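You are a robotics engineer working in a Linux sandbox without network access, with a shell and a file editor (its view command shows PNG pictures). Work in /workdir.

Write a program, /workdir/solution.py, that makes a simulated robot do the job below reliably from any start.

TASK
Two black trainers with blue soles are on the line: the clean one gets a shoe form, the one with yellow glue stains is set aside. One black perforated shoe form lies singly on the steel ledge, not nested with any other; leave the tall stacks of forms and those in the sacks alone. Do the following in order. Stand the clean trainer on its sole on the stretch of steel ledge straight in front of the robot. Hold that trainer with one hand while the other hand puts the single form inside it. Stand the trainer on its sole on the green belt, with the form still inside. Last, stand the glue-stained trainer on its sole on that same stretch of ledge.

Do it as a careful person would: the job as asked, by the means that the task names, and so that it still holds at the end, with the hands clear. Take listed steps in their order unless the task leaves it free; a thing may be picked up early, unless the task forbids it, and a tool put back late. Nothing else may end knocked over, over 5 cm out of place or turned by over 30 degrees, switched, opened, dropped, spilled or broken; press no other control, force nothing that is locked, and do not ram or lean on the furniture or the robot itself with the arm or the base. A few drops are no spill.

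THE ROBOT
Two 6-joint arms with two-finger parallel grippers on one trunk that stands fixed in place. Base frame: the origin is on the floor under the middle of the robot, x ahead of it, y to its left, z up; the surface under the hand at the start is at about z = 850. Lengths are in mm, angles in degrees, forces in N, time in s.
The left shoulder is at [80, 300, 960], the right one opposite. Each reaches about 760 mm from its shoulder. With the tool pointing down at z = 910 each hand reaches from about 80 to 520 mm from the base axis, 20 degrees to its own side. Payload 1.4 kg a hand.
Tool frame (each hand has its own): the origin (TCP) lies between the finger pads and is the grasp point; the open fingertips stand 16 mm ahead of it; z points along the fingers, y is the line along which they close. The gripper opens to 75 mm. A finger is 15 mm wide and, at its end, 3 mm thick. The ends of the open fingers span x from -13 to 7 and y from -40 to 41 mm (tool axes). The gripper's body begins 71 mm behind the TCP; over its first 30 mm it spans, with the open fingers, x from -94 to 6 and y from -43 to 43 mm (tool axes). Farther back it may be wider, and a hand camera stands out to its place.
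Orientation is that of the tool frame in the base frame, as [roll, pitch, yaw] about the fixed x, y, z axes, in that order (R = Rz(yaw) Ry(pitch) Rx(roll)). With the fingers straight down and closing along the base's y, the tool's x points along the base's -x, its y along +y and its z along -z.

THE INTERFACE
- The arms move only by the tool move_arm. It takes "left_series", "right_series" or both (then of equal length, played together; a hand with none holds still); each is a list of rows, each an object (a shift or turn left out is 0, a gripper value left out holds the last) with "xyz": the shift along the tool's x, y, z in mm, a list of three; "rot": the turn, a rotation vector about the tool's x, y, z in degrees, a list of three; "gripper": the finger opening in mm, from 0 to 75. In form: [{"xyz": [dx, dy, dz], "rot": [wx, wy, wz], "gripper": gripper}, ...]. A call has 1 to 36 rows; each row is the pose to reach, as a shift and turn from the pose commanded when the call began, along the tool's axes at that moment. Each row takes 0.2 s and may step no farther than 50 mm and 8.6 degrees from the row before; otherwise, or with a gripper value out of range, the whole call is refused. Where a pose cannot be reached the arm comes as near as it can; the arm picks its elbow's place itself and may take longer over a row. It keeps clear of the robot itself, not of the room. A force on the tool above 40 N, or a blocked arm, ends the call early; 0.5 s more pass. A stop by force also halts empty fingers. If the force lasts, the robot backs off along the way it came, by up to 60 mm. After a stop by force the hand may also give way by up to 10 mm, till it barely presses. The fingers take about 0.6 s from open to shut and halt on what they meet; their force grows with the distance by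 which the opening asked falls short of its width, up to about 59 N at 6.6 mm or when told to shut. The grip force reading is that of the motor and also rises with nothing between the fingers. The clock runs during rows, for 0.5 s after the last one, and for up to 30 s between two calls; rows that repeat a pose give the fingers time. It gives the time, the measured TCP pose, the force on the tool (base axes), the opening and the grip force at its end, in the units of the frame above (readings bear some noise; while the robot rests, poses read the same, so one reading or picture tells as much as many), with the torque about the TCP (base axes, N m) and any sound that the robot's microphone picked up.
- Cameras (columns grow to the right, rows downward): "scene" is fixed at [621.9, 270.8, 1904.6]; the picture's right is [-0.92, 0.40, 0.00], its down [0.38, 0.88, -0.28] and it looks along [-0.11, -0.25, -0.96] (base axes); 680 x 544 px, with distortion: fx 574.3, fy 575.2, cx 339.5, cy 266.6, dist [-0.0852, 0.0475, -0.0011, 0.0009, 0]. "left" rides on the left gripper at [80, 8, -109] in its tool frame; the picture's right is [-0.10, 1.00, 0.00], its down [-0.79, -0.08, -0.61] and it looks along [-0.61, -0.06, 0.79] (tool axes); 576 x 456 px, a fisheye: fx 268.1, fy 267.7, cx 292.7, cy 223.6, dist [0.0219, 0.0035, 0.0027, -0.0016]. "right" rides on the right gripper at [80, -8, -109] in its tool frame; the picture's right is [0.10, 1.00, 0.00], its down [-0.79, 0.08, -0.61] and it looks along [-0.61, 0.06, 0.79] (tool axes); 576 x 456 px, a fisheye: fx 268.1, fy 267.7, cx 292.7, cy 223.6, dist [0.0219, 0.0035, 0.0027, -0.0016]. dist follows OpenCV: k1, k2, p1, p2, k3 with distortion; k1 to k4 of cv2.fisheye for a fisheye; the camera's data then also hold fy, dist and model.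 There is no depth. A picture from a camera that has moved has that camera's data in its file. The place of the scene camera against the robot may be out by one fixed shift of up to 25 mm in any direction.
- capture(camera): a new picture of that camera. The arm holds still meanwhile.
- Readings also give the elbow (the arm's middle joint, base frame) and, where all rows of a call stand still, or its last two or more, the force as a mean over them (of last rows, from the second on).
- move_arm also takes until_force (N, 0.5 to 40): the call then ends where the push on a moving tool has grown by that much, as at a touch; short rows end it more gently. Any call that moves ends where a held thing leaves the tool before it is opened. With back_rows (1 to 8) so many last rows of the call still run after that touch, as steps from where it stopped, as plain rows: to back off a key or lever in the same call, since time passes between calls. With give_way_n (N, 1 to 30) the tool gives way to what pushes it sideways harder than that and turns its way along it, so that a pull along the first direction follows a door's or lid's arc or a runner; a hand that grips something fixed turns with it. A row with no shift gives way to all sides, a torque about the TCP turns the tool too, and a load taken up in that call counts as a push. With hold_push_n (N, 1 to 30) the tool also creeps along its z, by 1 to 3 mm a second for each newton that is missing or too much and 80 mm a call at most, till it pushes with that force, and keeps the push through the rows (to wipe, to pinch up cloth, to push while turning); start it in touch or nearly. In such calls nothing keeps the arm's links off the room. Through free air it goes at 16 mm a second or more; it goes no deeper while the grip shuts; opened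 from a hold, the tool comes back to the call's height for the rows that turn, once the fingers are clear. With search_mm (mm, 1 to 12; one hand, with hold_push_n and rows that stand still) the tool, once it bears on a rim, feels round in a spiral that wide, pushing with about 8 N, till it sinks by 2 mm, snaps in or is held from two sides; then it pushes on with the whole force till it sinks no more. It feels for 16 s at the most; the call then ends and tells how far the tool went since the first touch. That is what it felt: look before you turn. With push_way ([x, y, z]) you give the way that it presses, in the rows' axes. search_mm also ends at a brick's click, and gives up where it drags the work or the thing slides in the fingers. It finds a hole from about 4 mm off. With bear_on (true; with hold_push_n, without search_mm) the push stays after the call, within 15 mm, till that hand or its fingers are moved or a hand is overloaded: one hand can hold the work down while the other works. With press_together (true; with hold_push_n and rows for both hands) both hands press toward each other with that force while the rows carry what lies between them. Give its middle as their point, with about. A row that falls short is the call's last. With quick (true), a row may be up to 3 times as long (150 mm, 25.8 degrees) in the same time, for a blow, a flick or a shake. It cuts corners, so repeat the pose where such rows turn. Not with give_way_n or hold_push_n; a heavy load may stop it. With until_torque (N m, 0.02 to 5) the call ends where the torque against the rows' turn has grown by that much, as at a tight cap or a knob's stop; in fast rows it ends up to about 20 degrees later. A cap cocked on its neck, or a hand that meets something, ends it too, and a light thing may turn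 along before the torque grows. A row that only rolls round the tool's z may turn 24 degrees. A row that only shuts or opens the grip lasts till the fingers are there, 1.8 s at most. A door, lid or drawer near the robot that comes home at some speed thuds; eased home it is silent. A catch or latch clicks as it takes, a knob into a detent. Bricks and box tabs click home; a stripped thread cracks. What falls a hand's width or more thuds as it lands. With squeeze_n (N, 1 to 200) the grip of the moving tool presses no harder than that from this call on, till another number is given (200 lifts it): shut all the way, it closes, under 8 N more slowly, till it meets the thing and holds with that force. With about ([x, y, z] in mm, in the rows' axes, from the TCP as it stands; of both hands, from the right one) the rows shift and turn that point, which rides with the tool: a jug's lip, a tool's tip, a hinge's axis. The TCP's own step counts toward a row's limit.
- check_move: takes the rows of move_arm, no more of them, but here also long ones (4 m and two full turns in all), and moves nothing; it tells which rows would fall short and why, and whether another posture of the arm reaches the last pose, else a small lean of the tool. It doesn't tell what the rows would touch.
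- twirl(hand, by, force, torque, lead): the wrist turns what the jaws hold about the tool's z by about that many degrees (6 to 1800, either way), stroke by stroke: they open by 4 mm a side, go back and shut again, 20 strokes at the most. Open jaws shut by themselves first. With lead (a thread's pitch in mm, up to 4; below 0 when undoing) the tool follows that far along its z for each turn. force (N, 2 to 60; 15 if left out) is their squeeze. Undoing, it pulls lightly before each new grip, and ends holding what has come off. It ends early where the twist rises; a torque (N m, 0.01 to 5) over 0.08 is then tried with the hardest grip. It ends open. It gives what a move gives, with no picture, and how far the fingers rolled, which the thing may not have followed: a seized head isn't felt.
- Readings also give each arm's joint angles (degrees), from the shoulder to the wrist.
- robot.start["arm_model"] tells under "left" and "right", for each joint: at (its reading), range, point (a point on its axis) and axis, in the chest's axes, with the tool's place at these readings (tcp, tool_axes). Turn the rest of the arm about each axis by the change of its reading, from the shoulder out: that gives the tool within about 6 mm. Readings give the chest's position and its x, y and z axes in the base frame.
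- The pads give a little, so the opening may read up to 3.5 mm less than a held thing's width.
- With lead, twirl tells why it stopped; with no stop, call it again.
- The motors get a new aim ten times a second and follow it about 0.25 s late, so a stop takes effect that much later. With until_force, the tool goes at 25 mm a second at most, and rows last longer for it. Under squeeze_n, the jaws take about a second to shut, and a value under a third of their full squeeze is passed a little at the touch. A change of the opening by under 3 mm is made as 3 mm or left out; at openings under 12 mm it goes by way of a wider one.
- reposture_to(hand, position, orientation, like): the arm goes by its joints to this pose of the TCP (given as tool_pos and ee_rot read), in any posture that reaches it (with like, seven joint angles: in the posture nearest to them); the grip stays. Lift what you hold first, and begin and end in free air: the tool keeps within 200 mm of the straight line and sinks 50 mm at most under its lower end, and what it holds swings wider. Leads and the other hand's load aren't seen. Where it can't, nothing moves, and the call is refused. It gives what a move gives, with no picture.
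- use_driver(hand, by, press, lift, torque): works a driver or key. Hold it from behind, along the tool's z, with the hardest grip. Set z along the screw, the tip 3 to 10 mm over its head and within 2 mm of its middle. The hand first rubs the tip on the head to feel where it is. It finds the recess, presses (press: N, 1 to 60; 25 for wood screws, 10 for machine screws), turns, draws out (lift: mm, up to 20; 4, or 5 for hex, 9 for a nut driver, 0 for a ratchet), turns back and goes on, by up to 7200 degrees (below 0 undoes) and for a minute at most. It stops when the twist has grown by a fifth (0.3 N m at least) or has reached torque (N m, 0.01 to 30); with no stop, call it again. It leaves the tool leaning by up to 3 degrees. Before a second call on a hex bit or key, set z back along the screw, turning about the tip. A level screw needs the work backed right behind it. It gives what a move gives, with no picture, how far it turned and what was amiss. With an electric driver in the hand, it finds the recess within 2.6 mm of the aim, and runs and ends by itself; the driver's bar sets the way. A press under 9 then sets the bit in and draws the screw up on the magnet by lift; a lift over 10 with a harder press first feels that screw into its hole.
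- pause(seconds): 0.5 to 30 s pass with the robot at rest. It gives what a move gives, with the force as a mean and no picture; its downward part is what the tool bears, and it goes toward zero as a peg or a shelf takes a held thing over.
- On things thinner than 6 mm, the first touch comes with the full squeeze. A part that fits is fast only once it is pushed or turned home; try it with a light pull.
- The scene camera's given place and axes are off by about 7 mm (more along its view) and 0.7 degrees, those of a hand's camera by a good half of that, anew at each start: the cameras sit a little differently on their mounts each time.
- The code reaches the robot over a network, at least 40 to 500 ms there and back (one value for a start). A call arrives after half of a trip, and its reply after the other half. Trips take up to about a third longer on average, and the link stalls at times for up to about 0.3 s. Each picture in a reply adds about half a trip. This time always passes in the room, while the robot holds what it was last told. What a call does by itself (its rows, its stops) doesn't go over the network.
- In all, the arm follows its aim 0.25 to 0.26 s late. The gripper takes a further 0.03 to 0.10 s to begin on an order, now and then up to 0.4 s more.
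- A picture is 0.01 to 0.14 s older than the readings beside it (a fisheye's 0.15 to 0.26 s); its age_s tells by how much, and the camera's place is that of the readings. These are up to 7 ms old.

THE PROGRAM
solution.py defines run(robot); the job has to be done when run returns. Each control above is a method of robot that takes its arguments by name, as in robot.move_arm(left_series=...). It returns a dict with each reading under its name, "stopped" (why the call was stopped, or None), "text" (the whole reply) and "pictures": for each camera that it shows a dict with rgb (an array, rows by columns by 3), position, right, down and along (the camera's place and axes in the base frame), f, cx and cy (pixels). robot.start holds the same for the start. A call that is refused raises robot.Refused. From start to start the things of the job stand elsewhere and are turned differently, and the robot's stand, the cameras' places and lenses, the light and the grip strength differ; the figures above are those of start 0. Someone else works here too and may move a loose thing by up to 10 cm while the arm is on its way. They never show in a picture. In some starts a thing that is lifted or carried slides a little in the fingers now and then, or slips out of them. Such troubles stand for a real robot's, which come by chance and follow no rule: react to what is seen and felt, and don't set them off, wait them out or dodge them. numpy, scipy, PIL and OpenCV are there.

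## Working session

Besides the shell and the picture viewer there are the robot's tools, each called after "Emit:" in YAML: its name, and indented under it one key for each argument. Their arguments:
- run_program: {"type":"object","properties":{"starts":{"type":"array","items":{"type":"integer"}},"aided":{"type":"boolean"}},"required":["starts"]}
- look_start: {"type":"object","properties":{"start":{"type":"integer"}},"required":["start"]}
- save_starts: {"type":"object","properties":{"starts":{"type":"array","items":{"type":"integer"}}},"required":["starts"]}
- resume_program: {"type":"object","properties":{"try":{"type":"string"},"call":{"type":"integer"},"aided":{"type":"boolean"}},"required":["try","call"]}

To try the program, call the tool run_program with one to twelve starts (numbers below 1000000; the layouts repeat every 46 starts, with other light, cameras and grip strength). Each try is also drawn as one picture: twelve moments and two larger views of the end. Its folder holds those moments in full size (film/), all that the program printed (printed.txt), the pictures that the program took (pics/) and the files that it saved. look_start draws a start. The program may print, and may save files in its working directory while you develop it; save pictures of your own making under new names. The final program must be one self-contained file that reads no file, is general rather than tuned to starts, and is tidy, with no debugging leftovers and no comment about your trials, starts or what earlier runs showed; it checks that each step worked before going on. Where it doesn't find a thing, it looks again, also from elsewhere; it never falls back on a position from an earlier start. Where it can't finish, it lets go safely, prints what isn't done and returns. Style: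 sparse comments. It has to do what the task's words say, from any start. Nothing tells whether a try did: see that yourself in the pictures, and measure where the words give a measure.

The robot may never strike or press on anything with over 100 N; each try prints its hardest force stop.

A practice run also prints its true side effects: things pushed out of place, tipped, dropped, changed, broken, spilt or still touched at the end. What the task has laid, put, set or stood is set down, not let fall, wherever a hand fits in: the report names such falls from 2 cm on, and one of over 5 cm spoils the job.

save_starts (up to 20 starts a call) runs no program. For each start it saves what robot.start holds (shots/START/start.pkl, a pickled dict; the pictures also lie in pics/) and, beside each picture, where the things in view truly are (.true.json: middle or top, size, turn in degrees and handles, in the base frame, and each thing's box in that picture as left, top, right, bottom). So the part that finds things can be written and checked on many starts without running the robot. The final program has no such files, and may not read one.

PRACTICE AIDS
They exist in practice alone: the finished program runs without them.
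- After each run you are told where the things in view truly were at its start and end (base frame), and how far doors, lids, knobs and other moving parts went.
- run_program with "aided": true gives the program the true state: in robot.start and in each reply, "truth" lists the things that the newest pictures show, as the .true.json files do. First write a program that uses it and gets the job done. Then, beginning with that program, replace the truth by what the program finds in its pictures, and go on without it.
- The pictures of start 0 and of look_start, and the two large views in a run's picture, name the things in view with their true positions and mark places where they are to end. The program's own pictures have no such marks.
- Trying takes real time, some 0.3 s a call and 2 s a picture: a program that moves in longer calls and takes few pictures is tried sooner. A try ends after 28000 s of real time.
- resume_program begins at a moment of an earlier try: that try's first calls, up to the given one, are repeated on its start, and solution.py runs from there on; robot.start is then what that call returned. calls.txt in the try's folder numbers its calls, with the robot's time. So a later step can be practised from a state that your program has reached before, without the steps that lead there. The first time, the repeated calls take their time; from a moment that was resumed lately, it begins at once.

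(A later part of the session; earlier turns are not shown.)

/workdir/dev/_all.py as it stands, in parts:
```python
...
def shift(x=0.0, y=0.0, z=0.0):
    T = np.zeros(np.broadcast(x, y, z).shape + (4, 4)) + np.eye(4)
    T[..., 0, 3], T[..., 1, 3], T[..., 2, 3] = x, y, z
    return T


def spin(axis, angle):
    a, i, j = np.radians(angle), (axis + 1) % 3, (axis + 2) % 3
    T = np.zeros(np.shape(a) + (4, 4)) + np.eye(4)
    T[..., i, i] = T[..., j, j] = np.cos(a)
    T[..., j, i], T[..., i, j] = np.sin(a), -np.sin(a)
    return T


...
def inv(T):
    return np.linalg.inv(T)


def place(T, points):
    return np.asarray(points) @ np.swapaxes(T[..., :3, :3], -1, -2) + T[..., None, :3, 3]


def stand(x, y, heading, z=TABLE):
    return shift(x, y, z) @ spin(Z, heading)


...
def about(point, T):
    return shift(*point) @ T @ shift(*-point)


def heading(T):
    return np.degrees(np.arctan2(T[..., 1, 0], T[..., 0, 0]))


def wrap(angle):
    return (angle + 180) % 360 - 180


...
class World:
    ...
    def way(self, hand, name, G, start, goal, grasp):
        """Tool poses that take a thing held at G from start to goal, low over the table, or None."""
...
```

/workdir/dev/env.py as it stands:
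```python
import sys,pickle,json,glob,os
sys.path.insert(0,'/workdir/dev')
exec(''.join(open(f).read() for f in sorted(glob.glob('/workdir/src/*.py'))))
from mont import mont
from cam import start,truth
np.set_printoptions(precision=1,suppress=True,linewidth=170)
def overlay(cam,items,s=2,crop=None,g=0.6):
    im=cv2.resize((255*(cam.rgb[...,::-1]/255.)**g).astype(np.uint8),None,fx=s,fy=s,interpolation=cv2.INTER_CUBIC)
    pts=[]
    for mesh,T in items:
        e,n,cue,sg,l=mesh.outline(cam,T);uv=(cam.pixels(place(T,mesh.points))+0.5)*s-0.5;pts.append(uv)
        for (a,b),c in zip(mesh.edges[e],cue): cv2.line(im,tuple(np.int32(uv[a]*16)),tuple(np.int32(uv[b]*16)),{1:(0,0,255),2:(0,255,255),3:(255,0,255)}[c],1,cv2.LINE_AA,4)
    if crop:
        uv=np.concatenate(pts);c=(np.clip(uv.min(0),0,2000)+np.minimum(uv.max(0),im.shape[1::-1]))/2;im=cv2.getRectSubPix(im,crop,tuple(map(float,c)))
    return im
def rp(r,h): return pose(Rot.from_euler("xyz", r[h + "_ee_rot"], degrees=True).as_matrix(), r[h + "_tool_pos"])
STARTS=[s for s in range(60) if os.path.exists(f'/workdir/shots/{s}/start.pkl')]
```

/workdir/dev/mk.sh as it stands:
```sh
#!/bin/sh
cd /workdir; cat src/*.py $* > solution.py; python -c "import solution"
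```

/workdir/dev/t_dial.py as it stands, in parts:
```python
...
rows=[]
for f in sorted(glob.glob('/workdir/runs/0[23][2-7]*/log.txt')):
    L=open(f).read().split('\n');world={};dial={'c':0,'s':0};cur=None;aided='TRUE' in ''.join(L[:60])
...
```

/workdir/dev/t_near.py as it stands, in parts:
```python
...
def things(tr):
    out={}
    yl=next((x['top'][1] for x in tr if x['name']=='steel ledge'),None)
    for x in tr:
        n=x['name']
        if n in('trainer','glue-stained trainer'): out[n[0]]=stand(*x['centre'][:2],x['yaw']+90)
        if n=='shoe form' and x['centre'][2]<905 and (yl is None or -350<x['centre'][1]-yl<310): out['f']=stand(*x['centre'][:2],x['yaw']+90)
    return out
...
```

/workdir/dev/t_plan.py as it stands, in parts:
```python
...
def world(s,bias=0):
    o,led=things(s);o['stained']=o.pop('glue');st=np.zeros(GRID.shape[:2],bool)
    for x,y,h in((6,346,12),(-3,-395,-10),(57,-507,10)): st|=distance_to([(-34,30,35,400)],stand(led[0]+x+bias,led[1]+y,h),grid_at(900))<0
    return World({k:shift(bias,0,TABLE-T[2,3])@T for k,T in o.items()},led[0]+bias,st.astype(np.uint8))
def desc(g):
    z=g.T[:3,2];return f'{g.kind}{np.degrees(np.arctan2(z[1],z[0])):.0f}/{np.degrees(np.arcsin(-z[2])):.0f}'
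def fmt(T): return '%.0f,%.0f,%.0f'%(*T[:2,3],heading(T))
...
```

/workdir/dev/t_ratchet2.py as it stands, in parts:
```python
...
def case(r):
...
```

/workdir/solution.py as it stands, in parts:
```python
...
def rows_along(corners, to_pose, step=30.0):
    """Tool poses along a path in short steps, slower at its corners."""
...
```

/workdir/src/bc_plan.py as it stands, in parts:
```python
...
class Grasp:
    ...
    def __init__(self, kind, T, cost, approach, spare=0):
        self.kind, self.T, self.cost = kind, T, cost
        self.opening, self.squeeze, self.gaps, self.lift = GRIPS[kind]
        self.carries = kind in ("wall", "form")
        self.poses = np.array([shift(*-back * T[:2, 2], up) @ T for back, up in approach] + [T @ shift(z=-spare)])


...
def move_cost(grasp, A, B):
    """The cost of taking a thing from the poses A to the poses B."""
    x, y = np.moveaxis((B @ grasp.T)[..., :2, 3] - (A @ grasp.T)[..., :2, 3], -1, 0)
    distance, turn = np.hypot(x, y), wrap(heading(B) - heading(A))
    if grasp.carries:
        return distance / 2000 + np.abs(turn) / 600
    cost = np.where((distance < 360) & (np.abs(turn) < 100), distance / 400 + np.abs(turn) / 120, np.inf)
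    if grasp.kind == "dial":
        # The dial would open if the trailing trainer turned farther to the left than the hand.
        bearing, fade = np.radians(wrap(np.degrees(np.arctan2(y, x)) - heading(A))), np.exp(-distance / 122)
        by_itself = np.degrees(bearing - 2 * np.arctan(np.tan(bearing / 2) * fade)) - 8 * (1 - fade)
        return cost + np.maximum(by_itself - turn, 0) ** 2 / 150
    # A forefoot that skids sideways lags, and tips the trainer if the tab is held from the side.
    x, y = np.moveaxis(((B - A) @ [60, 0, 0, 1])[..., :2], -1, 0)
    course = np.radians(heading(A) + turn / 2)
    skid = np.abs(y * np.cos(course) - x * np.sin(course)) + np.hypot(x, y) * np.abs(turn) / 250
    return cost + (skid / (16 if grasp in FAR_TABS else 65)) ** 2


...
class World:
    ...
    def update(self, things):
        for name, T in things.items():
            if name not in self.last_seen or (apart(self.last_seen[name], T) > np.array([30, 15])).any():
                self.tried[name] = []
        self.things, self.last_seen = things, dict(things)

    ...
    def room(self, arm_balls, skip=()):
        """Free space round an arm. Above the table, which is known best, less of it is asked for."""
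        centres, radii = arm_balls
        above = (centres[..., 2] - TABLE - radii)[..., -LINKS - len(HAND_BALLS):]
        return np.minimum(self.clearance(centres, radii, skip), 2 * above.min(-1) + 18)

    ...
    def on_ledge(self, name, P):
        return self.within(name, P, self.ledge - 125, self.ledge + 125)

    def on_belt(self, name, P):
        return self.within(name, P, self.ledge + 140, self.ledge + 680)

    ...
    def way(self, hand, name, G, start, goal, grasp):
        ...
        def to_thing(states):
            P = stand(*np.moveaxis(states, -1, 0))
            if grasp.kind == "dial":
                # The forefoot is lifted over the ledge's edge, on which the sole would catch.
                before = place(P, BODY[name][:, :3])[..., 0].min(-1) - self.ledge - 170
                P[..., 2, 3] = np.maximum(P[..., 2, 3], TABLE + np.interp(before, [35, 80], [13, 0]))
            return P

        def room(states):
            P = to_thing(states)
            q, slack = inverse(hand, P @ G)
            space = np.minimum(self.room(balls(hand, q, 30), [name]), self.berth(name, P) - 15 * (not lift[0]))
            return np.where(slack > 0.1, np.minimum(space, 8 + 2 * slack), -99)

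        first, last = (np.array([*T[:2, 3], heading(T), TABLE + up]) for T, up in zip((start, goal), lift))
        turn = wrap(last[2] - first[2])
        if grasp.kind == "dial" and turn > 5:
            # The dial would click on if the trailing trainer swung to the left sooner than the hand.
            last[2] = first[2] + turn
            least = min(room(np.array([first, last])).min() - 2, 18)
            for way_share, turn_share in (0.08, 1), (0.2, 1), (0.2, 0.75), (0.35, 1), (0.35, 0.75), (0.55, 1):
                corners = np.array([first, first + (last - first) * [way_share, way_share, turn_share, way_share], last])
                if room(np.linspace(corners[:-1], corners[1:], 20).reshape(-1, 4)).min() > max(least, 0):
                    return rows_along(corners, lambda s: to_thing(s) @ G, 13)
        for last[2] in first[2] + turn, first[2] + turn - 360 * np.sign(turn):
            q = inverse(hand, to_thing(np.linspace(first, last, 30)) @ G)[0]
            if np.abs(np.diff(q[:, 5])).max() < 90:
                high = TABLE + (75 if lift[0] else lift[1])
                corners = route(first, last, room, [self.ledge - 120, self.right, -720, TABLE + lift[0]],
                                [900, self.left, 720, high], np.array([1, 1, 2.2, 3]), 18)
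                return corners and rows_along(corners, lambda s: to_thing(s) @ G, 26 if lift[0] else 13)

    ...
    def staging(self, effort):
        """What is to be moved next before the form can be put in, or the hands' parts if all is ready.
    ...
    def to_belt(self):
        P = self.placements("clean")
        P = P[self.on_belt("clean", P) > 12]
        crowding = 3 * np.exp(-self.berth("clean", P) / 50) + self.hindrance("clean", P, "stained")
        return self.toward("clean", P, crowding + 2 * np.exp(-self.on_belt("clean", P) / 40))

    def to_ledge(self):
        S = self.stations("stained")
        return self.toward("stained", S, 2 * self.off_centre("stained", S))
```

Emit:
run_program:
  starts: [95,156,9,11,22,169]
  aided: true

```text
start 95: the program ran to its end; ended at 174 s after 118 calls; force stops 0; side effects: none; picture: runs/038_start95/film.png
truly, at the start (base frame, mm): trainer middle [758.0, 25.0, 903.0], turned 36.0 degrees; steel ledge top [430.0, -50.0, 850.0], turned -90.0 degrees; shoe form middle [445.0, -25.0, 869.0], turned -19.0 degrees; green belt top [840.0, 100.0, 848.0], turned -90.0 degrees; glue-stained trainer middle [786.0, -258.0, 903.0], turned 57.0 degrees; shoe form middle [436.0, 296.0, 884.0], turned -78.0 degrees; shoe form middle [436.0, 296.0, 892.0], turned -78.0 degrees; shoe form middle [436.0, 296.0, 877.0], turned -78.0 degrees; shoe form middle [436.0, 296.0, 899.0], turned -78.0 degrees; shoe form middle [436.0, 296.0, 869.0], turned -78.0 degrees; shoe form middle [436.0, 296.0, 906.0], turned -78.0 degrees; shoe form middle [436.0, 296.0, 914.0], turned -78.0 degrees; shoe form middle [436.0, 296.0, 921.0], turned -78.0 degrees; shoe form middle [436.0, 296.0, 929.0], turned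 -78.0 degrees; shoe form middle [436.0, 296.0, 936.0], turned -78.0 degrees; shoe form middle [436.0, 296.0, 944.0], turned -78.0 degrees
truly, at the end (base frame, mm): trainer middle [500.0, -6.0, 905.0], turned 90.0 degrees; steel ledge top [430.0, -50.0, 850.0], turned -90.0 degrees; shoe form middle [483.0, -225.0, 869.0], turned 12.0 degrees; green belt top [840.0, 100.0, 848.0], turned -90.0 degrees; glue-stained trainer middle [786.0, -258.0, 903.0], turned 57.0 degrees; shoe form middle [435.0, 296.0, 1033.0], turned -77.0 degrees; shoe form middle [435.0, 296.0, 1040.0], turned -77.0 degrees; shoe form middle [435.0, 296.0, 1025.0], turned -77.0 degrees; shoe form middle [435.0, 296.0, 1047.0], turned -77.0 degrees; shoe form middle [435.0, 296.0, 1018.0], turned -77.0 degrees; shoe form middle [435.0, 296.0, 1055.0], turned -77.0 degrees; shoe form middle [435.0, 296.0, 1010.0], turned -77.0 degrees; shoe form middle [435.0, 296.0, 1062.0], turned -77.0 degrees; shoe form middle [435.0, 296.0, 1003.0], turned -77.0 degrees; shoe form middle [435.0, 296.0, 1070.0], turned -77.0 degrees; shoe form middle [435.0, 296.0, 995.0], turned -77.0 degrees
truly, parts that move: lacing dial turns from 0 (shut) to 180 (open) degrees: 0 at the start, 0 to 5.6 on the way, 4.5 at the end; shoe tongue turns from -62 (shut) to 60 (open) degrees: -19.7 at the start, -19.7 to -13.1 on the way, -15.8 at the end
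Setback: the left arm stopped: stopped in row 9 (left hand): the held thing left the tool; the commanded pose is now the measured one
real s 256 calls 118 {'move_arm': 184, 'reposture_to': 3, 'pause': 16, 'capture': 16}

start 156: the program ran to its end; ended at 131 s after 86 calls; force stops 0; side effects: none; picture: runs/038_start156/film.png
truly, at the start (base frame, mm): trainer middle [806.0, 96.0, 903.0], turned 50.0 degrees; steel ledge top [430.0, 50.0, 850.0], turned -90.0 degrees; shoe form middle [390.0, 3.0, 869.0], turned -31.0 degrees; green belt top [840.0, 200.0, 848.0], turned -90.0 degrees; glue-stained trainer middle [741.0, -168.0, 903.0], turned 131.0 degrees; shoe form middle [436.0, 396.0, 884.0], turned -78.0 degrees; shoe form middle [436.0, 396.0, 892.0], turned -78.0 degrees; shoe form middle [436.0, 396.0, 877.0], turned -78.0 degrees; shoe form middle [436.0, 396.0, 899.0], turned -78.0 degrees; shoe form middle [436.0, 396.0, 869.0], turned -78.0 degrees; shoe form middle [436.0, 396.0, 906.0], turned -78.0 degrees; shoe form middle [436.0, 396.0, 914.0], turned -78.0 degrees; shoe form middle [436.0, 396.0, 921.0], turned -77.0 degrees; shoe form middle [436.0, 396.0, 929.0], turned -77.0 degrees; shoe form middle [436.0, 396.0, 936.0], turned -77.0 degrees; shoe form middle [427.0, -345.0, 884.0], turned -100.0 degrees
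truly, at the end (base frame, mm): trainer middle [504.0, 30.0, 905.0], turned 111.0 degrees; shoe form middle [489.0, 195.0, 869.0], turned 166.0 degrees; green belt top [840.0, 200.0, 848.0], turned -90.0 degrees; glue-stained trainer middle [741.0, -168.0, 903.0], turned 131.0 degrees; shoe form middle [427.0, -345.0, 1033.0], turned -100.0 degrees; shoe form middle [427.0, -345.0, 1040.0], turned -100.0 degrees; shoe form middle [426.0, -345.0, 1025.0], turned -100.0 degrees; shoe form middle [427.0, -345.0, 1048.0], turned -100.0 degrees; shoe form middle [426.0, -345.0, 1018.0], turned -100.0 degrees; shoe form middle [427.0, -345.0, 1055.0], turned -100.0 degrees; shoe form middle [426.0, -345.0, 1010.0], turned -100.0 degrees; shoe form middle [427.0, -345.0, 1063.0], turned -100.0 degrees; shoe form middle [427.0, -345.0, 1003.0], turned -100.0 degrees; shoe form middle [427.0, -345.0, 995.0], turned -100.0 degrees; shoe form middle [427.0, -345.0, 988.0], turned -100.0 degrees; shoe form middle [427.0, -345.0, 980.0], turned -100.0 degrees
truly, parts that move: lacing dial turns from 0 (shut) to 180 (open) degrees: 0 at the start, 0 to 10.9 on the way, 9.7 at the end; shoe tongue turns from -62 (shut) to 60 (open) degrees: -19.7 at the start, -19.7 to -19 on the way, -19 at the end
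real s 267 calls 86 {'move_arm': 210, 'reposture_to': 15, 'pause': 10, 'capture': 12}

start 9: the program ran to its end; ended at 170 s after 106 calls; force stops 0; side effects: none; picture: runs/038_start9/film.png
truly, at the start (base frame, mm): trainer middle [786.0, -41.0, 903.0], turned 70.0 degrees; steel ledge top [430.0, -50.0, 850.0], turned -90.0 degrees; shoe form middle [483.0, 83.0, 869.0], turned 10.0 degrees; green belt top [840.0, 100.0, 848.0], turned -90.0 degrees; glue-stained trainer middle [805.0, -302.0, 903.0], turned 69.0 degrees; shoe form middle [436.0, 296.0, 884.0], turned -78.0 degrees; shoe form middle [436.0, 296.0, 892.0], turned -78.0 degrees; shoe form middle [436.0, 296.0, 877.0], turned -78.0 degrees; shoe form middle [436.0, 296.0, 899.0], turned -78.0 degrees; shoe form middle [436.0, 296.0, 869.0], turned -78.0 degrees; shoe form middle [436.0, 296.0, 906.0], turned -78.0 degrees; shoe form middle [436.0, 296.0, 914.0], turned -78.0 degrees; shoe form middle [436.0, 296.0, 921.0], turned -78.0 degrees; shoe form middle [436.0, 296.0, 929.0], turned -78.0 degrees; shoe form middle [436.0, 296.0, 936.0], turned -78.0 degrees; shoe form middle [436.0, 296.0, 944.0], turned -78.0 degrees
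truly, at the end (base frame, mm): trainer middle [511.0, -3.0, 905.0], turned 81.0 degrees; steel ledge top [430.0, -50.0, 850.0], turned -90.0 degrees; shoe form middle [482.0, -222.0, 869.0], turned 15.0 degrees; green belt top [840.0, 100.0, 848.0], turned -90.0 degrees; glue-stained trainer middle [805.0, -302.0, 903.0], turned 69.0 degrees; shoe form middle [435.0, 296.0, 1033.0], turned -77.0 degrees; shoe form middle [435.0, 296.0, 1040.0], turned -77.0 degrees; shoe form middle [435.0, 296.0, 1025.0], turned -77.0 degrees; shoe form middle [435.0, 296.0, 1018.0], turned -77.0 degrees; shoe form middle [435.0, 296.0, 1047.0], turned -77.0 degrees; shoe form middle [435.0, 296.0, 1010.0], turned -77.0 degrees; shoe form middle [435.0, 296.0, 1055.0], turned -77.0 degrees; shoe form middle [435.0, 296.0, 1003.0], turned -77.0 degrees; shoe form middle [435.0, 296.0, 1062.0], turned -77.0 degrees; shoe form middle [435.0, 296.0, 995.0], turned -77.0 degrees; shoe form middle [435.0, 296.0, 1070.0], turned -77.0 degrees
truly, parts that move: lacing dial turns from 0 (shut) to 180 (open) degrees: 0 at the start, 0 to 11.4 on the way, 9.5 at the end; shoe tongue turns from -62 (shut) to 60 (open) degrees: -19.7 at the start, -19.7 to -19.4 on the way, -19.5 at the end
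real s 253 calls 106 {'move_arm': 188, 'reposture_to': 2, 'pause': 12, 'capture': 15}

start 11: the program ran to its end; ended at 279 s after 163 calls; force stops 0; side effects: none; picture: runs/038_start11/film.png
truly, at the start (base frame, mm): trainer middle [814.0, 146.0, 903.0], turned 48.0 degrees; steel ledge top [430.0, -50.0, 850.0], turned -90.0 degrees; shoe form middle [447.0, 59.0, 869.0], turned -165.0 degrees; green belt top [840.0, 100.0, 848.0], turned -90.0 degrees; glue-stained trainer middle [769.0, -146.0, 903.0], turned -37.0 degrees; shoe form middle [436.0, 296.0, 884.0], turned -78.0 degrees; shoe form middle [436.0, 296.0, 892.0], turned -78.0 degrees; shoe form middle [436.0, 296.0, 877.0], turned -78.0 degrees; shoe form middle [436.0, 296.0, 899.0], turned -78.0 degrees; shoe form middle [436.0, 296.0, 869.0], turned -78.0 degrees; shoe form middle [436.0, 296.0, 906.0], turned -78.0 degrees; shoe form middle [436.0, 296.0, 914.0], turned -78.0 degrees; shoe form middle [436.0, 296.0, 921.0], turned -78.0 degrees; shoe form middle [436.0, 296.0, 929.0], turned -78.0 degrees; shoe form middle [436.0, 296.0, 936.0], turned -78.0 degrees; shoe form middle [436.0, 296.0, 944.0], turned -78.0 degrees
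truly, at the end (base frame, mm): trainer middle [488.0, 23.0, 905.0], turned 125.0 degrees; steel ledge top [430.0, -50.0, 850.0], turned -90.0 degrees; shoe form middle [482.0, -225.0, 869.0], turned 16.0 degrees; green belt top [840.0, 100.0, 848.0], turned -90.0 degrees; glue-stained trainer middle [769.0, -146.0, 903.0], turned -37.0 degrees; shoe form middle [435.0, 296.0, 1033.0], turned -77.0 degrees; shoe form middle [436.0, 296.0, 1025.0], turned -77.0 degrees; shoe form middle [435.0, 296.0, 1040.0], turned -77.0 degrees; shoe form middle [436.0, 296.0, 1018.0], turned -77.0 degrees; shoe form middle [435.0, 296.0, 1047.0], turned -77.0 degrees; shoe form middle [436.0, 296.0, 1010.0], turned -77.0 degrees; shoe form middle [435.0, 296.0, 1055.0], turned -77.0 degrees; shoe form middle [436.0, 296.0, 1003.0], turned -77.0 degrees; shoe form middle [435.0, 296.0, 1062.0], turned -77.0 degrees; shoe form middle [436.0, 296.0, 995.0], turned -77.0 degrees; shoe form middle [435.0, 296.0, 1070.0], turned -77.0 degrees
truly, parts that move: lacing dial turns from 0 (shut) to 180 (open) degrees: 0 at the start, 0 to 52.4 on the way, 51.8 at the end; shoe tongue turns from -62 (shut) to 60 (open) degrees: -19.7 at the start, -20.1 to -13 on the way, -18.6 at the end; lacing dial's pull-up release slides from 0 (shut) to 3 (open) mm: 0.5 at the start, 0.5 to 1.3 on the way, 1.3 at the end
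Setback: the right arm stopped: stopped in row 7 (right hand): the held thing left the tool; the commanded pose is now the measured one
real s 842 calls 163 {'move_arm': 624, 'reposture_to': 4, 'pause': 114, 'capture': 49}

start 22: the program ran to its end; ended at 131 s after 86 calls; force stops 0; side effects: none; picture: runs/038_start22/film.png
truly, at the start (base frame, mm): trainer middle [831.0, 251.0, 903.0], turned 70.0 degrees; steel ledge top [430.0, 50.0, 850.0], turned -90.0 degrees; shoe form middle [432.0, 12.0, 869.0], turned -40.0 degrees; green belt top [840.0, 200.0, 848.0], turned -90.0 degrees; glue-stained trainer middle [780.0, -100.0, 903.0], turned 163.0 degrees; shoe form middle [436.0, 396.0, 884.0], turned -78.0 degrees; shoe form middle [436.0, 396.0, 892.0], turned -78.0 degrees; shoe form middle [436.0, 396.0, 877.0], turned -78.0 degrees; shoe form middle [436.0, 396.0, 899.0], turned -78.0 degrees; shoe form middle [436.0, 396.0, 869.0], turned -78.0 degrees; shoe form middle [436.0, 396.0, 906.0], turned -78.0 degrees; shoe form middle [436.0, 396.0, 914.0], turned -78.0 degrees; shoe form middle [436.0, 396.0, 921.0], turned -78.0 degrees; shoe form middle [436.0, 396.0, 929.0], turned -78.0 degrees; shoe form middle [436.0, 396.0, 936.0], turned -78.0 degrees; shoe form middle [427.0, -345.0, 884.0], turned -100.0 degrees
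truly, at the end (base frame, mm): trainer middle [566.0, 178.0, 905.0], turned 115.0 degrees; steel ledge top [430.0, 50.0, 850.0], turned -90.0 degrees; shoe form middle [485.0, -132.0, 869.0], turned 13.0 degrees; green belt top [840.0, 200.0, 848.0], turned -90.0 degrees; glue-stained trainer middle [780.0, -100.0, 903.0], turned 163.0 degrees; shoe form middle [427.0, -345.0, 1040.0], turned -100.0 degrees; shoe form middle [427.0, -345.0, 1048.0], turned -100.0 degrees; shoe form middle [427.0, -345.0, 1033.0], turned -100.0 degrees; shoe form middle [427.0, -345.0, 1055.0], turned -100.0 degrees; shoe form middle [426.0, -345.0, 1025.0], turned -100.0 degrees; shoe form middle [427.0, -345.0, 1063.0], turned -100.0 degrees; shoe form middle [426.0, -345.0, 1018.0], turned -100.0 degrees; shoe form middle [426.0, -345.0, 1010.0], turned -100.0 degrees; shoe form middle [427.0, -345.0, 1003.0], turned -100.0 degrees; shoe form middle [427.0, -345.0, 995.0], turned -100.0 degrees; shoe form middle [427.0, -345.0, 988.0], turned -100.0 degrees
truly, parts that move: lacing dial turns from 0 (shut) to 180 (open) degrees: 0 at the start, 0 to 16 on the way, 15.5 at the end; shoe tongue turns from -62 (shut) to 60 (open) degrees: -19.7 at the start, -19.7 to -19.1 on the way, -19.1 at the end
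real s 198 calls 86 {'move_arm': 145, 'reposture_to': 2, 'pause': 11, 'capture': 13}

start 169: the program ran to its end; ended at 120 s after 81 calls; force stops 0; side effects: none; picture: runs/038_start169/film.png
truly, at the start (base frame, mm): trainer middle [688.0, 120.0, 903.0], turned 83.0 degrees; steel ledge top [430.0, -50.0, 850.0], turned -90.0 degrees; shoe form middle [406.0, -106.0, 869.0], turned 99.0 degrees; green belt top [840.0, 100.0, 848.0], turned -90.0 degrees; glue-stained trainer middle [779.0, -194.0, 903.0], turned 141.0 degrees; shoe form middle [436.0, 296.0, 884.0], turned -78.0 degrees; shoe form middle [436.0, 296.0, 892.0], turned -78.0 degrees; shoe form middle [436.0, 296.0, 877.0], turned -78.0 degrees; shoe form middle [436.0, 296.0, 899.0], turned -78.0 degrees; shoe form middle [436.0, 296.0, 869.0], turned -78.0 degrees; shoe form middle [436.0, 296.0, 906.0], turned -78.0 degrees; shoe form middle [436.0, 296.0, 914.0], turned -78.0 degrees; shoe form middle [436.0, 296.0, 921.0], turned -78.0 degrees; shoe form middle [436.0, 296.0, 929.0], turned -78.0 degrees; shoe form middle [436.0, 296.0, 936.0], turned -78.0 degrees; shoe form middle [436.0, 296.0, 944.0], turned -78.0 degrees
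truly, at the end (base frame, mm): trainer middle [466.0, 49.0, 905.0], turned 102.0 degrees; steel ledge top [430.0, -50.0, 850.0], turned -90.0 degrees; shoe form middle [478.0, -245.0, 869.0], turned 17.0 degrees; green belt top [840.0, 100.0, 848.0], turned -90.0 degrees; glue-stained trainer middle [779.0, -194.0, 903.0], turned 141.0 degrees; shoe form middle [435.0, 296.0, 1033.0], turned -77.0 degrees; shoe form middle [435.0, 296.0, 1040.0], turned -77.0 degrees; shoe form middle [435.0, 296.0, 1025.0], turned -77.0 degrees; shoe form middle [435.0, 296.0, 1047.0], turned -77.0 degrees; shoe form middle [435.0, 296.0, 1018.0], turned -77.0 degrees; shoe form middle [435.0, 296.0, 1055.0], turned -77.0 degrees; shoe form middle [435.0, 296.0, 1010.0], turned -77.0 degrees; shoe form middle [435.0, 296.0, 1062.0], turned -77.0 degrees; shoe form middle [435.0, 296.0, 1003.0], turned -77.0 degrees; shoe form middle [435.0, 296.0, 1070.0], turned -77.0 degrees; shoe form middle [435.0, 296.0, 995.0], turned -77.0 degrees
truly, parts that move: lacing dial turns from 0 (shut) to 180 (open) degrees: 0 at the start, 0 to 3.5 on the way, 0.6 at the end; shoe tongue turns from -62 (shut) to 60 (open) degrees: -19.7 at the start, -19.7 to -19.2 on the way, -19.4 at the end
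real s 177 calls 81 {'move_arm': 124, 'reposture_to': 2, 'pause': 11, 'capture': 11}
```

```bash
cd /workdir; dev/lg 038_start11 "MOVE clean" | grep -v SNAP | cut -c1-170; echo; dev/lg 038_start95 "MOVE clean" | grep -v -E "SNAP|look" | cut -c1-150
```

```text
 131 80 MOVE clean left dial-120/11 680,135,165
 149 85 TRUE c.dial 0 | c.ngue -19.7
 149 85 look#14 clean 0.81 [0.3 3.4 0.2 -9.5 -4.2 -0.2 -0.1] tcp [78.6 60 106.5] lead [2 3 -3]
 149 85 eased 8.0
 155 90 look#15 clean 0.72 [0.2 3.4 -0.2 -10.6 -3 -1.5 0.4] tcp [57.5 18.7 100 ] lead [1 4 -9]
 158 93 TRUE clean 815 146 903 h138 t0 z848 | c.ngue -17.9
 158 93 look#16 clean 0.63 [2.3 2.5 0.2 -10.9 2.6 3.2 -0.4] tcp [52 12.9 86.2] lead [1 5 -10]
 161 96 TRUE c.ngue -13
 161 96 look#17 clean 0.62 [3.1 1.8 0.3 -10.5 1.8 0.2 -0.1] tcp [55 7.1 84.8] lead [-0 3 -10]
 165 98 taken l lead [-2 6 -10] F [2 -2 2] gap 25.1
 170 100 followed l lead [1 0 12] F [7 -6 -0] gap 23.6
 170 101 TRUE clean 684 165 906 h-164 t2 z846 | c.dial 42.5 | c.ngue -16.5
 173 104 letgo l lead [1 -1 8] F [4 -4 1] gap 23.6
 191 111 TRUE clean 683 166 903 h-165 t0 z848
 191 111 world clean 680,166,-164 | stained 766,-145,53 | form 480,-227,106
 191 111 MOVE clean right dial-160/16 480,15,-150
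 204 115 look#20 clean 0.69 [-4 -1.2 0.8 1.2 2.1 0.3 -0.5] tcp [111.4 24.5 116.9] lead [1 3 -3]
 210 120 look#21 clean 0.63 [-3.1 -0.9 1.9 -1 0.9 0.9 -0.8] tcp [69.3 8.3 98 ] lead [1 -1 -8]
 214 123 look#22 clean 0.41 [-1.4 -0.5 2 -1.9 -0.6 0.3 -0.1] tcp [52.2 3.8 84.6] lead [-1 0 -9]
 217 125 taken r lead [-1 0 -9] F [-5 -3 1] gap 24.3
 225 128 STOPPED stopped in row 7 (right hand): the held thing left the tool; the comma [[-0.2, -44.8, 0.0, 124.8, 59.5, 89.9, -0.2], [32.5, 23.7, 0.0, 112.1, -29.4, 74.1
 226 129 SETBACK the right arm stopped: stopped in row 7 (right hand): the held thing left the tool; the commanded pose is now the measured one
 226 129 followed r lead [0 -0 0] F [0 -0 0] gap 0.0
 226 130 TRUE clean 568 84 905 h-146 t1 z847 | c.dial 47.5
 226 130 letgo r lead [0 -0 0] F [0 -0 0] gap 0.0
 235 135 world clean 564,84,-146 | stained 766,-145,53 | form 480,-227,106
 235 135 MOVE clean right dial180/25 480,15,-150
 248 139 look#25 clean 0.79 [-4.2 -2.6 0.6 -1.6 4.2 -0.8 -0.2] tcp [111.4 -1.5 109.6] lead [3 3 1]
 253 144 look#26 clean 0.47 [-4.7 -3 0.7 -2.4 0.8 -2.8 0 ] tcp [64.7 -3.1 98.5] lead [0 -1 -4]
 258 148 TRUE c.ease 0.5
 258 148 look#27 clean 0.53 [-5.1 -2.3 -1 -4.2 -2.1 -1.2 1.2] tcp [46.9 -0.9 83.5] lead [2 0 -6]
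 261 150 taken r lead [1 -1 -8] F [-2 -1 1] gap 23.6
 265 152 followed r lead [5 4 19] F [6 4 -3] gap 23.6
 265 153 TRUE clean 477 13 906 h-146 t0 z850 | c.dial 52.1 | c.ngue -18.6
 271 158 letgo r lead [3 2 1] F [-3 -4 2] gap 23.6
 279 163 TRUE clean 488 23 905 h-145 t0 z850
 279 163 world clean 484,23,-145 | stained 766,-145,53 | form 480,-227,106

 71 51 MOVE clean left dial-140/16 463,50,165
 88 56 TRUE c.dial 0 | c.ngue -19.7
 104 72 taken l lead [-1 -1 -9] F [-2 0 2] gap 23.7
 110 74 STOPPED stopped in row 9 (left hand): the held thing left the tool; the comman [[33.7, 64.9, 0.0, 39.8, 10.0, 145.7, 23.9]] [[680.1, 40.2, 954
 110 75 SETBACK the left arm stopped: stopped in row 9 (left hand): the held thing left the tool; the commanded pose is now the measured one
 110 75 followed l lead [-0 -1 0] F [1 -2 0] gap 0.0
 110 76 TRUE clean 734 26 903 h157 t0 z848
 110 76 letgo l lead [-0 -1 0] F [1 -2 0] gap 0.0
 124 83 world clean 732,28,158 | stained 785,-256,147 | form 483,-225,103
 124 83 MOVE clean right dial-140/16 503,-10,180
 150 101 TRUE c.ngue -13.8
 153 103 taken r lead [5 -6 -9] F [-4 -2 1] gap 23.7
 162 107 followed r lead [13 5 30] F [4 2 -2] gap 23.7
 162 108 TRUE clean 484 -18 909 h-179 t3 z847 | c.dial 5.6
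 166 113 letgo r lead [8 0 6] F [-1 0 3] gap 23.4
 173 118 TRUE clean 500 -6 905 h-180 t0 z850
 173 118 world clean 498,-5,-179 | stained 785,-256,147 | form 483,-225,103
```

```bash
cd /workdir; cp dev/dials.pkl dev/dials_old.pkl; sed -i 's#0\[23\]\[2-7\]#0[23][2-8]#' dev/t_dial.py; python dev/t_dial.py >/dev/null; cat src/*.py dev/hooks.py > dev/_all.py; cat > dev/t_ratchet3.py <<'E'
exec(open('/workdir/dev/t_ratchet2.py').read().split('\nif __name__')[0])
data=[]
for r in rows:
    if r['run'].startswith('038'):
        w,name,hand,g,goal=case(r);path=w.way(hand,name,g.T,w.things[name],goal,g);P=np.array([w.things[name],*(np.array(path)@inv(g.T))])
    else:
        a=np.array(r['start']);P=stand(*np.linspace(a,[*r['goal'][:2],a[2]+r['turn']],40).T)
    data.append((r,P,r['true'] if r['true']==r['true'] else r['est']))
def ratchet(P,L,k):
    p=place(P,[[48.8,0,83]])[:,0,:2];h=np.unwrap(np.radians(heading(P)));th=h[0]
    for d,dh in zip(np.diff(p,axis=0),np.diff(h)): th+=max((d[1]*np.cos(th)-d[0]*np.sin(th)-k*np.hypot(*d))/L,dh)
    return np.degrees(th-h[-1])
for name,sel in ('low',lambda r:r['pitch']<20),('25',lambda r:r['pitch']>20):
    D=[d for d in data if sel(d[0])];y=np.array([max(d[2],0) for d in D])
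    res=sorted((np.mean((np.array([ratchet(d[1],L,k) for d in D])-y)**2)**.5,L,k) for L in (25,35,50,70,100,130,170) for k in (-.1,0,.1,.2))
    print(name,len(D),np.round(res[:3],1).tolist())
    print([(round(ratchet(d[1],50,0)),round(d[2])) for d in sorted(D,key=lambda d:-ratchet(d[1],50,0))])
E
timeout 500 python dev/t_ratchet3.py
```

```text
low 63 [[11.5, 100.0, -0.1], [11.9, 70.0, 0.0], [12.0, 100.0, 0.0]]
[(68, 4), (48, 41), (42, 24), (42, 24), (41, 7), (41, 33), (38, 3), (37, 38), (35, 58), (35, 21), (35, 54), (34, 14), (33, 19), (32, 38), (31, 40), (30, 11), (30, 42), (25, 11), (22, 63), (22, 11), (20, 8), (18, 10), (16, 23), (16, 19), (15, 10), (15, 16), (12, 10), (11, 0), (9, 6), (9, 10), (7, 4), (6, 2), (5, 4), (4, 4), (3, 7), (2, 6), (2, 0), (2, 26), (1, 14), (0, 0), (0, 7), (0, 0), (0, 5), (0, -4), (0, 0), (0, 0), (0, 4), (0, 5), (0, 0), (0, 0), (0, 0), (0, 0), (0, 0), (0, 0), (0, 0), (0, -3), (0, -10), (0, -5), (0, -3), (0, -7), (0, 0), (0, 0), (0, 10)]
25 25 [[6.5, 170.0, 0.2], [6.9, 170.0, 0.1], [7.0, 130.0, 0.2]]
[(58, 2), (54, 21), (49, 0), (36, 8), (28, 21), (22, 0), (21, 4), (21, 0), (20, 8), (15, 11), (13, 0), (11, 3), (8, 6), (7, 5), (0, 0), (0, -3), (0, 4), (0, 0), (0, 7), (0, -2), (0, 0), (0, 2), (0, -7), (0, -5), (0, 9)]
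```

```bash
cd /workdir; head -30 dev/t_plan.py; nproc; cat src/*.py > dev/_old_cost.py; python - <<'E'
p='src/bc_plan.py';s=open(p).read()
old=s[s.index('        # The dial would open if the trailing'):s.index('    # A forefoot that skids')]
new='''        # The dial is a ratchet that clicks on if the trailing trainer swings farther to the left than the hand.
        bearing, fade = np.radians(wrap(np.degrees(np.arctan2(y, x)) - heading(A))), np.exp(-distance / grasp.trail)
        by_itself = np.degrees(bearing - 2 * np.arctan(np.tan(bearing / 2) * fade))
        return cost + np.maximum(by_itself - turn, 0) ** 2 / 120
'''
s=s.replace(old,new)
s=s.replace('''        self.carries = kind in ("wall", "form")
''','''        self.carries = kind in ("wall", "form")
        self.trail = 60 if T[2, 2] > -0.35 else 140  # the way over which a dragged trainer falls into line
''')
open(p,'w').write(s)
E
cat src/*.py > dev/_new_cost.py
```

```text
exec(open('/workdir/dev/t_far.py').read().split("if __name__")[0])
import time
def world(s,bias=0):
    o,led=things(s);o['stained']=o.pop('glue');st=np.zeros(GRID.shape[:2],bool)
    for x,y,h in((6,346,12),(-3,-395,-10),(57,-507,10)): st|=distance_to([(-34,30,35,400)],stand(led[0]+x+bias,led[1]+y,h),grid_at(900))<0
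    return World({k:shift(bias,0,TABLE-T[2,3])@T for k,T in o.items()},led[0]+bias,st.astype(np.uint8))
def desc(g):
    z=g.T[:3,2];return f'{g.kind}{np.degrees(np.arctan2(z[1],z[0])):.0f}/{np.degrees(np.arcsin(-z[2])):.0f}'
def fmt(T): return '%.0f,%.0f,%.0f'%(*T[:2,3],heading(T))
if __name__=='__main__':
  for s in eval(sys.argv[1]):
    if s not in STARTS: continue
    w=world(s);line=f'{s:2d}';t=time.time();rng=np.random.default_rng(s)
    def do(name,m):
        global line
        hand,g,goal=m;line+=f' {name[0].upper()}{hand[0]}:{desc(g)}>{fmt(goal)}';w.things[name]=shift(*rng.normal(size=2)*5)@goal@spin(Z,rng.normal()*3)
    try:
        for i in range(8):
            name,m=w.staging(1.5+0.7*max(i-2,0))
            if not name: line+=f' FILL {m[0][0]} {desc(m[1])} {desc(m[2])}';break
            do(name,m)
        else: line+=' LOOP'
        del w.things['form']
        for i in range(4):
            if w.on_belt('clean',w.things['clean'])>5: break
            do('clean',w.to_belt())
        for i in range(4):
            if w.on_ledge('stained',w.things['stained'])>0: break
            do('stained',w.to_ledge())
    except Setback as e: line+=' FAIL '+str(e)
2
```

```bash
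cd /workdir; head -5 dev/t_far.py | cut -c1-200; cat > dev/t_mc3.py <<'E'
exec(open("/workdir/dev/t_plan.py").read().split("\nif __name__")[0])
exec(open(sys.argv[3]).read())
def ratchet(P,L):
    p=place(P,[[48.8,0,83]])[:,0,:2];h=np.unwrap(np.radians(heading(P)));th=h[0]
    for d,dh in zip(np.diff(p,axis=0),np.diff(h)): th+=max((d[1]*np.cos(th)-d[0]*np.sin(th))/L,dh)
    return np.degrees(th-h[-1])
def run_one(s,seed):
    rng=np.random.default_rng(s*100+seed);w=world(s,rng.normal()*4);line='';moves=0;dial=dict(clean=0,stained=0);n=0
    def do(name,m):
        nonlocal line,n
        hand,g,goal=m;line+=f' {name[0].upper()}{hand[0]}:{desc(g)}>{fmt(goal)}';n+=1
        if g.kind=='dial':
            path=w.way(hand,name,g.poses[-1],w.things[name],goal,g);d=ratchet(np.array([w.things[name],*(np.array(path)@inv(g.poses[-1]))]),60 if g.T[2,2]>-0.35 else 140)
            dial[name]+=d;line+=f'({d:.0f})';goal=goal@about(np.array([48.8,0,0]),spin(Z,d))
        k=4 if g.carries else 8
        w.things[name]=shift(*rng.normal(size=2)*k)@goal@spin(Z,rng.normal()*k*0.6);w.update(w.things);w.tried[name]=[];w.nearer=0
    fails=0;end='LOOP'
    for i in range(16):
        try:
            if 'form' in w.things:
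                name,m=w.staging(1.5+0.7*max(moves-2,0))
                if name: do(name,m);moves+=1
                else: line+=f' FILL{m[0][0]}';del w.things['form']
            elif w.on_belt('clean',w.things['clean'])<3: do('clean',w.to_belt())
            elif w.on_ledge('stained',w.things['stained'])<0: do('stained',w.to_ledge())
            else: end='ok';break
            fails=0
        except Blocked as e:
            line+=' BLOCKED';fails+=1;w.nearer=min(w.nearer+10,30)
            if fails>4: end='FAIL';break
    return s,end,n,round(max(dial.values())),line
for seed in eval(sys.argv[2]):
  for s in eval(sys.argv[1]):
    if s in STARTS: print(*run_one(s,seed),flush=True)
E
cat > dev/mc_sum.py <<'E'
import sys,numpy as np
for f in sys.argv[1:]:
    R=[l.split() for l in open(f)];d=np.array([int(r[3]) for r in R])
    print(f,len(R),'notok',[(r[0],r[1]) for r in R if r[1]!='ok'],'moves %.2f'%np.mean([int(r[2]) for r in R]),'dial mean %.1f'%d.mean(),'>20:',[f'{r[0]}:{r[3]}' for r in R if int(r[3])>20],'far tabs',sum(' '.join(r).count('/4>') for r in R))
E
export OMP_NUM_THREADS=1 OPENBLAS_NUM_THREADS=1
(timeout 560 python dev/t_mc3.py "range(46)" "[0]" dev/_old_cost.py > dev/mc_old.txt 2>&1 &  timeout 560 python dev/t_mc3.py "range(46)" "[0]" dev/_new_cost.py > dev/mc_new.txt 2>&1; wait); python dev/mc_sum.py dev/mc_old.txt dev/mc_new.txt
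```

```text
exec(open('/workdir/dev/env.py').read())
def things(s):
    t=json.load(open(f'/workdir/shots/{s}/pics/000_scene.true.json'))['things'];o={}
    led=[x for x in t if x['name']=='steel ledge'][0]['top']
    for x in t:
dev/mc_old.txt 34 notok [] moves 6.94 dial mean 9.1 >20: ['4:50', '11:27', '14:24', '29:62'] far tabs 4
dev/mc_new.txt 34 notok [] moves 6.94 dial mean 4.1 >20: ['14:27', '29:27'] far tabs 5
```

```bash
cd /workdir; export OMP_NUM_THREADS=1 OPENBLAS_NUM_THREADS=1
awk '$4>12' dev/mc_new.txt | cut -c1-330; echo; grep -E "^(15|2|37) " dev/mc_old.txt | cut -c1-330;  grep -E "^(15|2|37) " dev/mc_new.txt | cut -c1-330
(timeout 400 python dev/t_mc3.py "range(35,46)" "[0]" dev/_old_cost.py >> dev/mc_old.txt 2>&1 &  timeout 400 python dev/t_mc3.py "range(35,46)" "[0]" dev/_new_cost.py >> dev/mc_new.txt 2>&1; wait); python dev/mc_sum.py dev/mc_old.txt dev/mc_new.txt
```

```text
11 ok 8 16  Fr:form180/47>480,-225,120 Cl:dial-120/11>680,165,165(9) Cr:dial-140/11>440,15,-135(7) Cr:wall180/53>360,-135,-90 FILLr Cl:wall0/45>640,75,15 Cr:tab0/10>780,105,15 Sr:tab-15/22>700,-165,30 Sr:wall0/45>440,-15,75
14 ok 6 27  Fl:form180/58>481,225,-120 Cl:dial130/16>501,405,-150(0) Cl:wall180/65>361,285,90 FILLl Cl:dial-120/25>701,315,90(0) Sl:dial-80/11>541,195,135(27) Sl:wall180/53>441,165,105
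29 ok 8 27  Fl:form0/80>484,175,-105 Cl:dial-120/25>744,145,150(16) Cl:dial170/25>464,-35,-150(11) Cr:wall180/53>464,-5,180 Cl:wall180/53>364,85,90 FILLl Cr:wall0/45>564,115,15 Cl:tab0/22>784,175,15 Sr:dial90/16>464,-5,-90(0)

2 ok 7 8  Fr:form0/80>483,-225,105 Cl:dial110/11>483,15,-135(0) Cr:wall180/53>363,-135,-90 FILLr Cl:wall0/45>643,75,15 Cr:tab0/10>783,105,15 Sr:dial-160/25>563,-135,150(8) Sr:wall180/53>423,-15,-105
15 ok 8 0  Fl:form180/65>484,245,-120 Cl:tab90/4>784,215,-45 Cl:tab15/22>724,185,0 Cl:wall0/45>464,95,15 Cr:wall0/45>364,215,90 FILLl Cr:wall0/45>584,95,15 Cl:tab0/22>784,155,15 BLOCKED BLOCKED Sr:dial140/11>464,65,-90(0)
2 ok 7 0  Fr:form0/80>483,-225,105 Cl:dial110/11>483,15,-135(0) Cr:wall180/53>363,-135,-90 FILLr Cl:wall0/45>643,75,15 Cr:tab0/10>783,105,15 Sr:dial-160/25>563,-135,165(0) Sr:wall180/53>423,-15,-105
15 ok 8 0  Fl:form180/65>484,245,-120 Cl:tab90/4>784,215,-45 Cl:tab15/22>724,185,0 Cl:wall0/45>464,95,15 Cr:wall0/45>364,215,90 FILLl Cr:wall0/45>584,95,15 Cl:tab0/22>784,155,15 BLOCKED BLOCKED Sr:dial140/11>464,65,-90(0)
dev/mc_old.txt 45 notok [] moves 7.04 dial mean 8.6 >20: ['4:50', '11:27', '14:24', '29:62'] far tabs 5
dev/mc_new.txt 45 notok [] moves 7.02 dial mean 4.0 >20: ['14:27', '29:27'] far tabs 6
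```

```bash
cd /workdir; python - <<'E'
p='src/bc_plan.py';s=open(p).read()
s=s.replace('''        self.trail = 60 if T[2, 2] > -0.35 else 140  # the way over which a dragged trainer falls into line
''','')
old=s[s.index('        # The dial is a ratchet'):s.index('        by_itself =')]
s=s.replace(old,'''        # The dial is a ratchet that clicks on if the trailing trainer swings farther to the left than the hand.
        # Under a steep grip the trainer falls into line later.
        bearing = np.radians(wrap(np.degrees(np.arctan2(y, x)) - heading(A)))
        fade = np.exp(-distance / (60 if grasp.T[2, 2] > -0.35 else 140))
''')
old=s[s.index('        if grasp.kind == "dial" and turn > 5'):s.index('        for last[2] in first[2] + turn')]
s=s.replace(old,'''        if grasp.kind == "dial" and turn > 5:
            # The hand turns early, or the trainer would swing ahead of it and wind the dial.
            last[2] = first[2] + turn
            least = np.clip(room(np.array([first, last])).min() - 2, 0, 18)
            for gone, swung in (0.08, 1), (0.2, 1), (0.2, 0.75), (0.35, 1), (0.35, 0.75), (0.55, 1), (0.5, 0.75):
                corners = np.array([first, first + (last - first) * [gone, gone, swung, gone], last])
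                if room(np.linspace(corners[:-1], corners[1:], 20).reshape(-1, 4)).min() > least:
                    return rows_along(corners, lambda s: to_thing(s) @ G, 13)
''')
open(p,'w').write(s)
E
dev/mk.sh; diff dev/old/solution_036.py solution.py; awk 'length>120' solution.py | wc -l; mkdir -p dev/old/src_039; cp src/*.py dev/old/src_039/; cp solution.py dev/old/solution_039.py; OMP_NUM_THREADS=1 timeout 200 python dev/t_mc3.py "[14,4]" "[0]" solution.py | cut -c1-260
```

```text
785,788c785,790
<         # The dial would open if the trailing trainer turned farther to the left than the hand.
<         bearing, fade = np.radians(wrap(np.degrees(np.arctan2(y, x)) - heading(A))), np.exp(-distance / 122)
<         by_itself = np.degrees(bearing - 2 * np.arctan(np.tan(bearing / 2) * fade)) - 8 * (1 - fade)
<         return cost + np.maximum(by_itself - turn, 0) ** 2 / 150
---
>         # The dial is a ratchet that clicks on if the trailing trainer swings farther to the left than the hand.
>         # Under a steep grip the trainer falls into line later.
>         bearing = np.radians(wrap(np.degrees(np.arctan2(y, x)) - heading(A)))
>         fade = np.exp(-distance / (60 if grasp.T[2, 2] > -0.35 else 140))
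>         by_itself = np.degrees(bearing - 2 * np.arctan(np.tan(bearing / 2) * fade))
>         return cost + np.maximum(by_itself - turn, 0) ** 2 / 120
894a897,904
>         if grasp.kind == "dial" and turn > 5:
>             # The hand turns early, or the trainer would swing ahead of it and wind the dial.
>             last[2] = first[2] + turn
>             least = np.clip(room(np.array([first, last])).min() - 2, 0, 18)
>             for gone, swung in (0.08, 1), (0.2, 1), (0.2, 0.75), (0.35, 1), (0.35, 0.75), (0.55, 1), (0.5, 0.75):
>                 corners = np.array([first, first + (last - first) * [gone, gone, swung, gone], last])
>                 if room(np.linspace(corners[:-1], corners[1:], 20).reshape(-1, 4)).min() > least:
>                     return rows_along(corners, lambda s: to_thing(s) @ G, 13)
0
14 ok 6 27  Fl:form180/58>481,225,-120 Cl:dial130/16>501,405,-150(0) Cl:wall180/65>361,285,90 FILLl Cl:dial-120/25>701,315,90(0) Sl:dial-80/11>541,195,135(27) Sl:wall180/53>441,165,105
4 ok 10 0  Fl:form180/65>479,175,-120 Fl:form180/70>479,175,-120 Fl:form180/78>479,205,-105 Cl:tab-90/4>779,205,45 Cl:tab-15/22>599,85,45 Cr:wall0/45>359,85,90 FILLl Cr:wall0/45>539,145,15 Cl:tab0/22>779,205,15 Sl:tab0/10>619,-35,-45 Sl:wall0/45>439,-5,-75
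```

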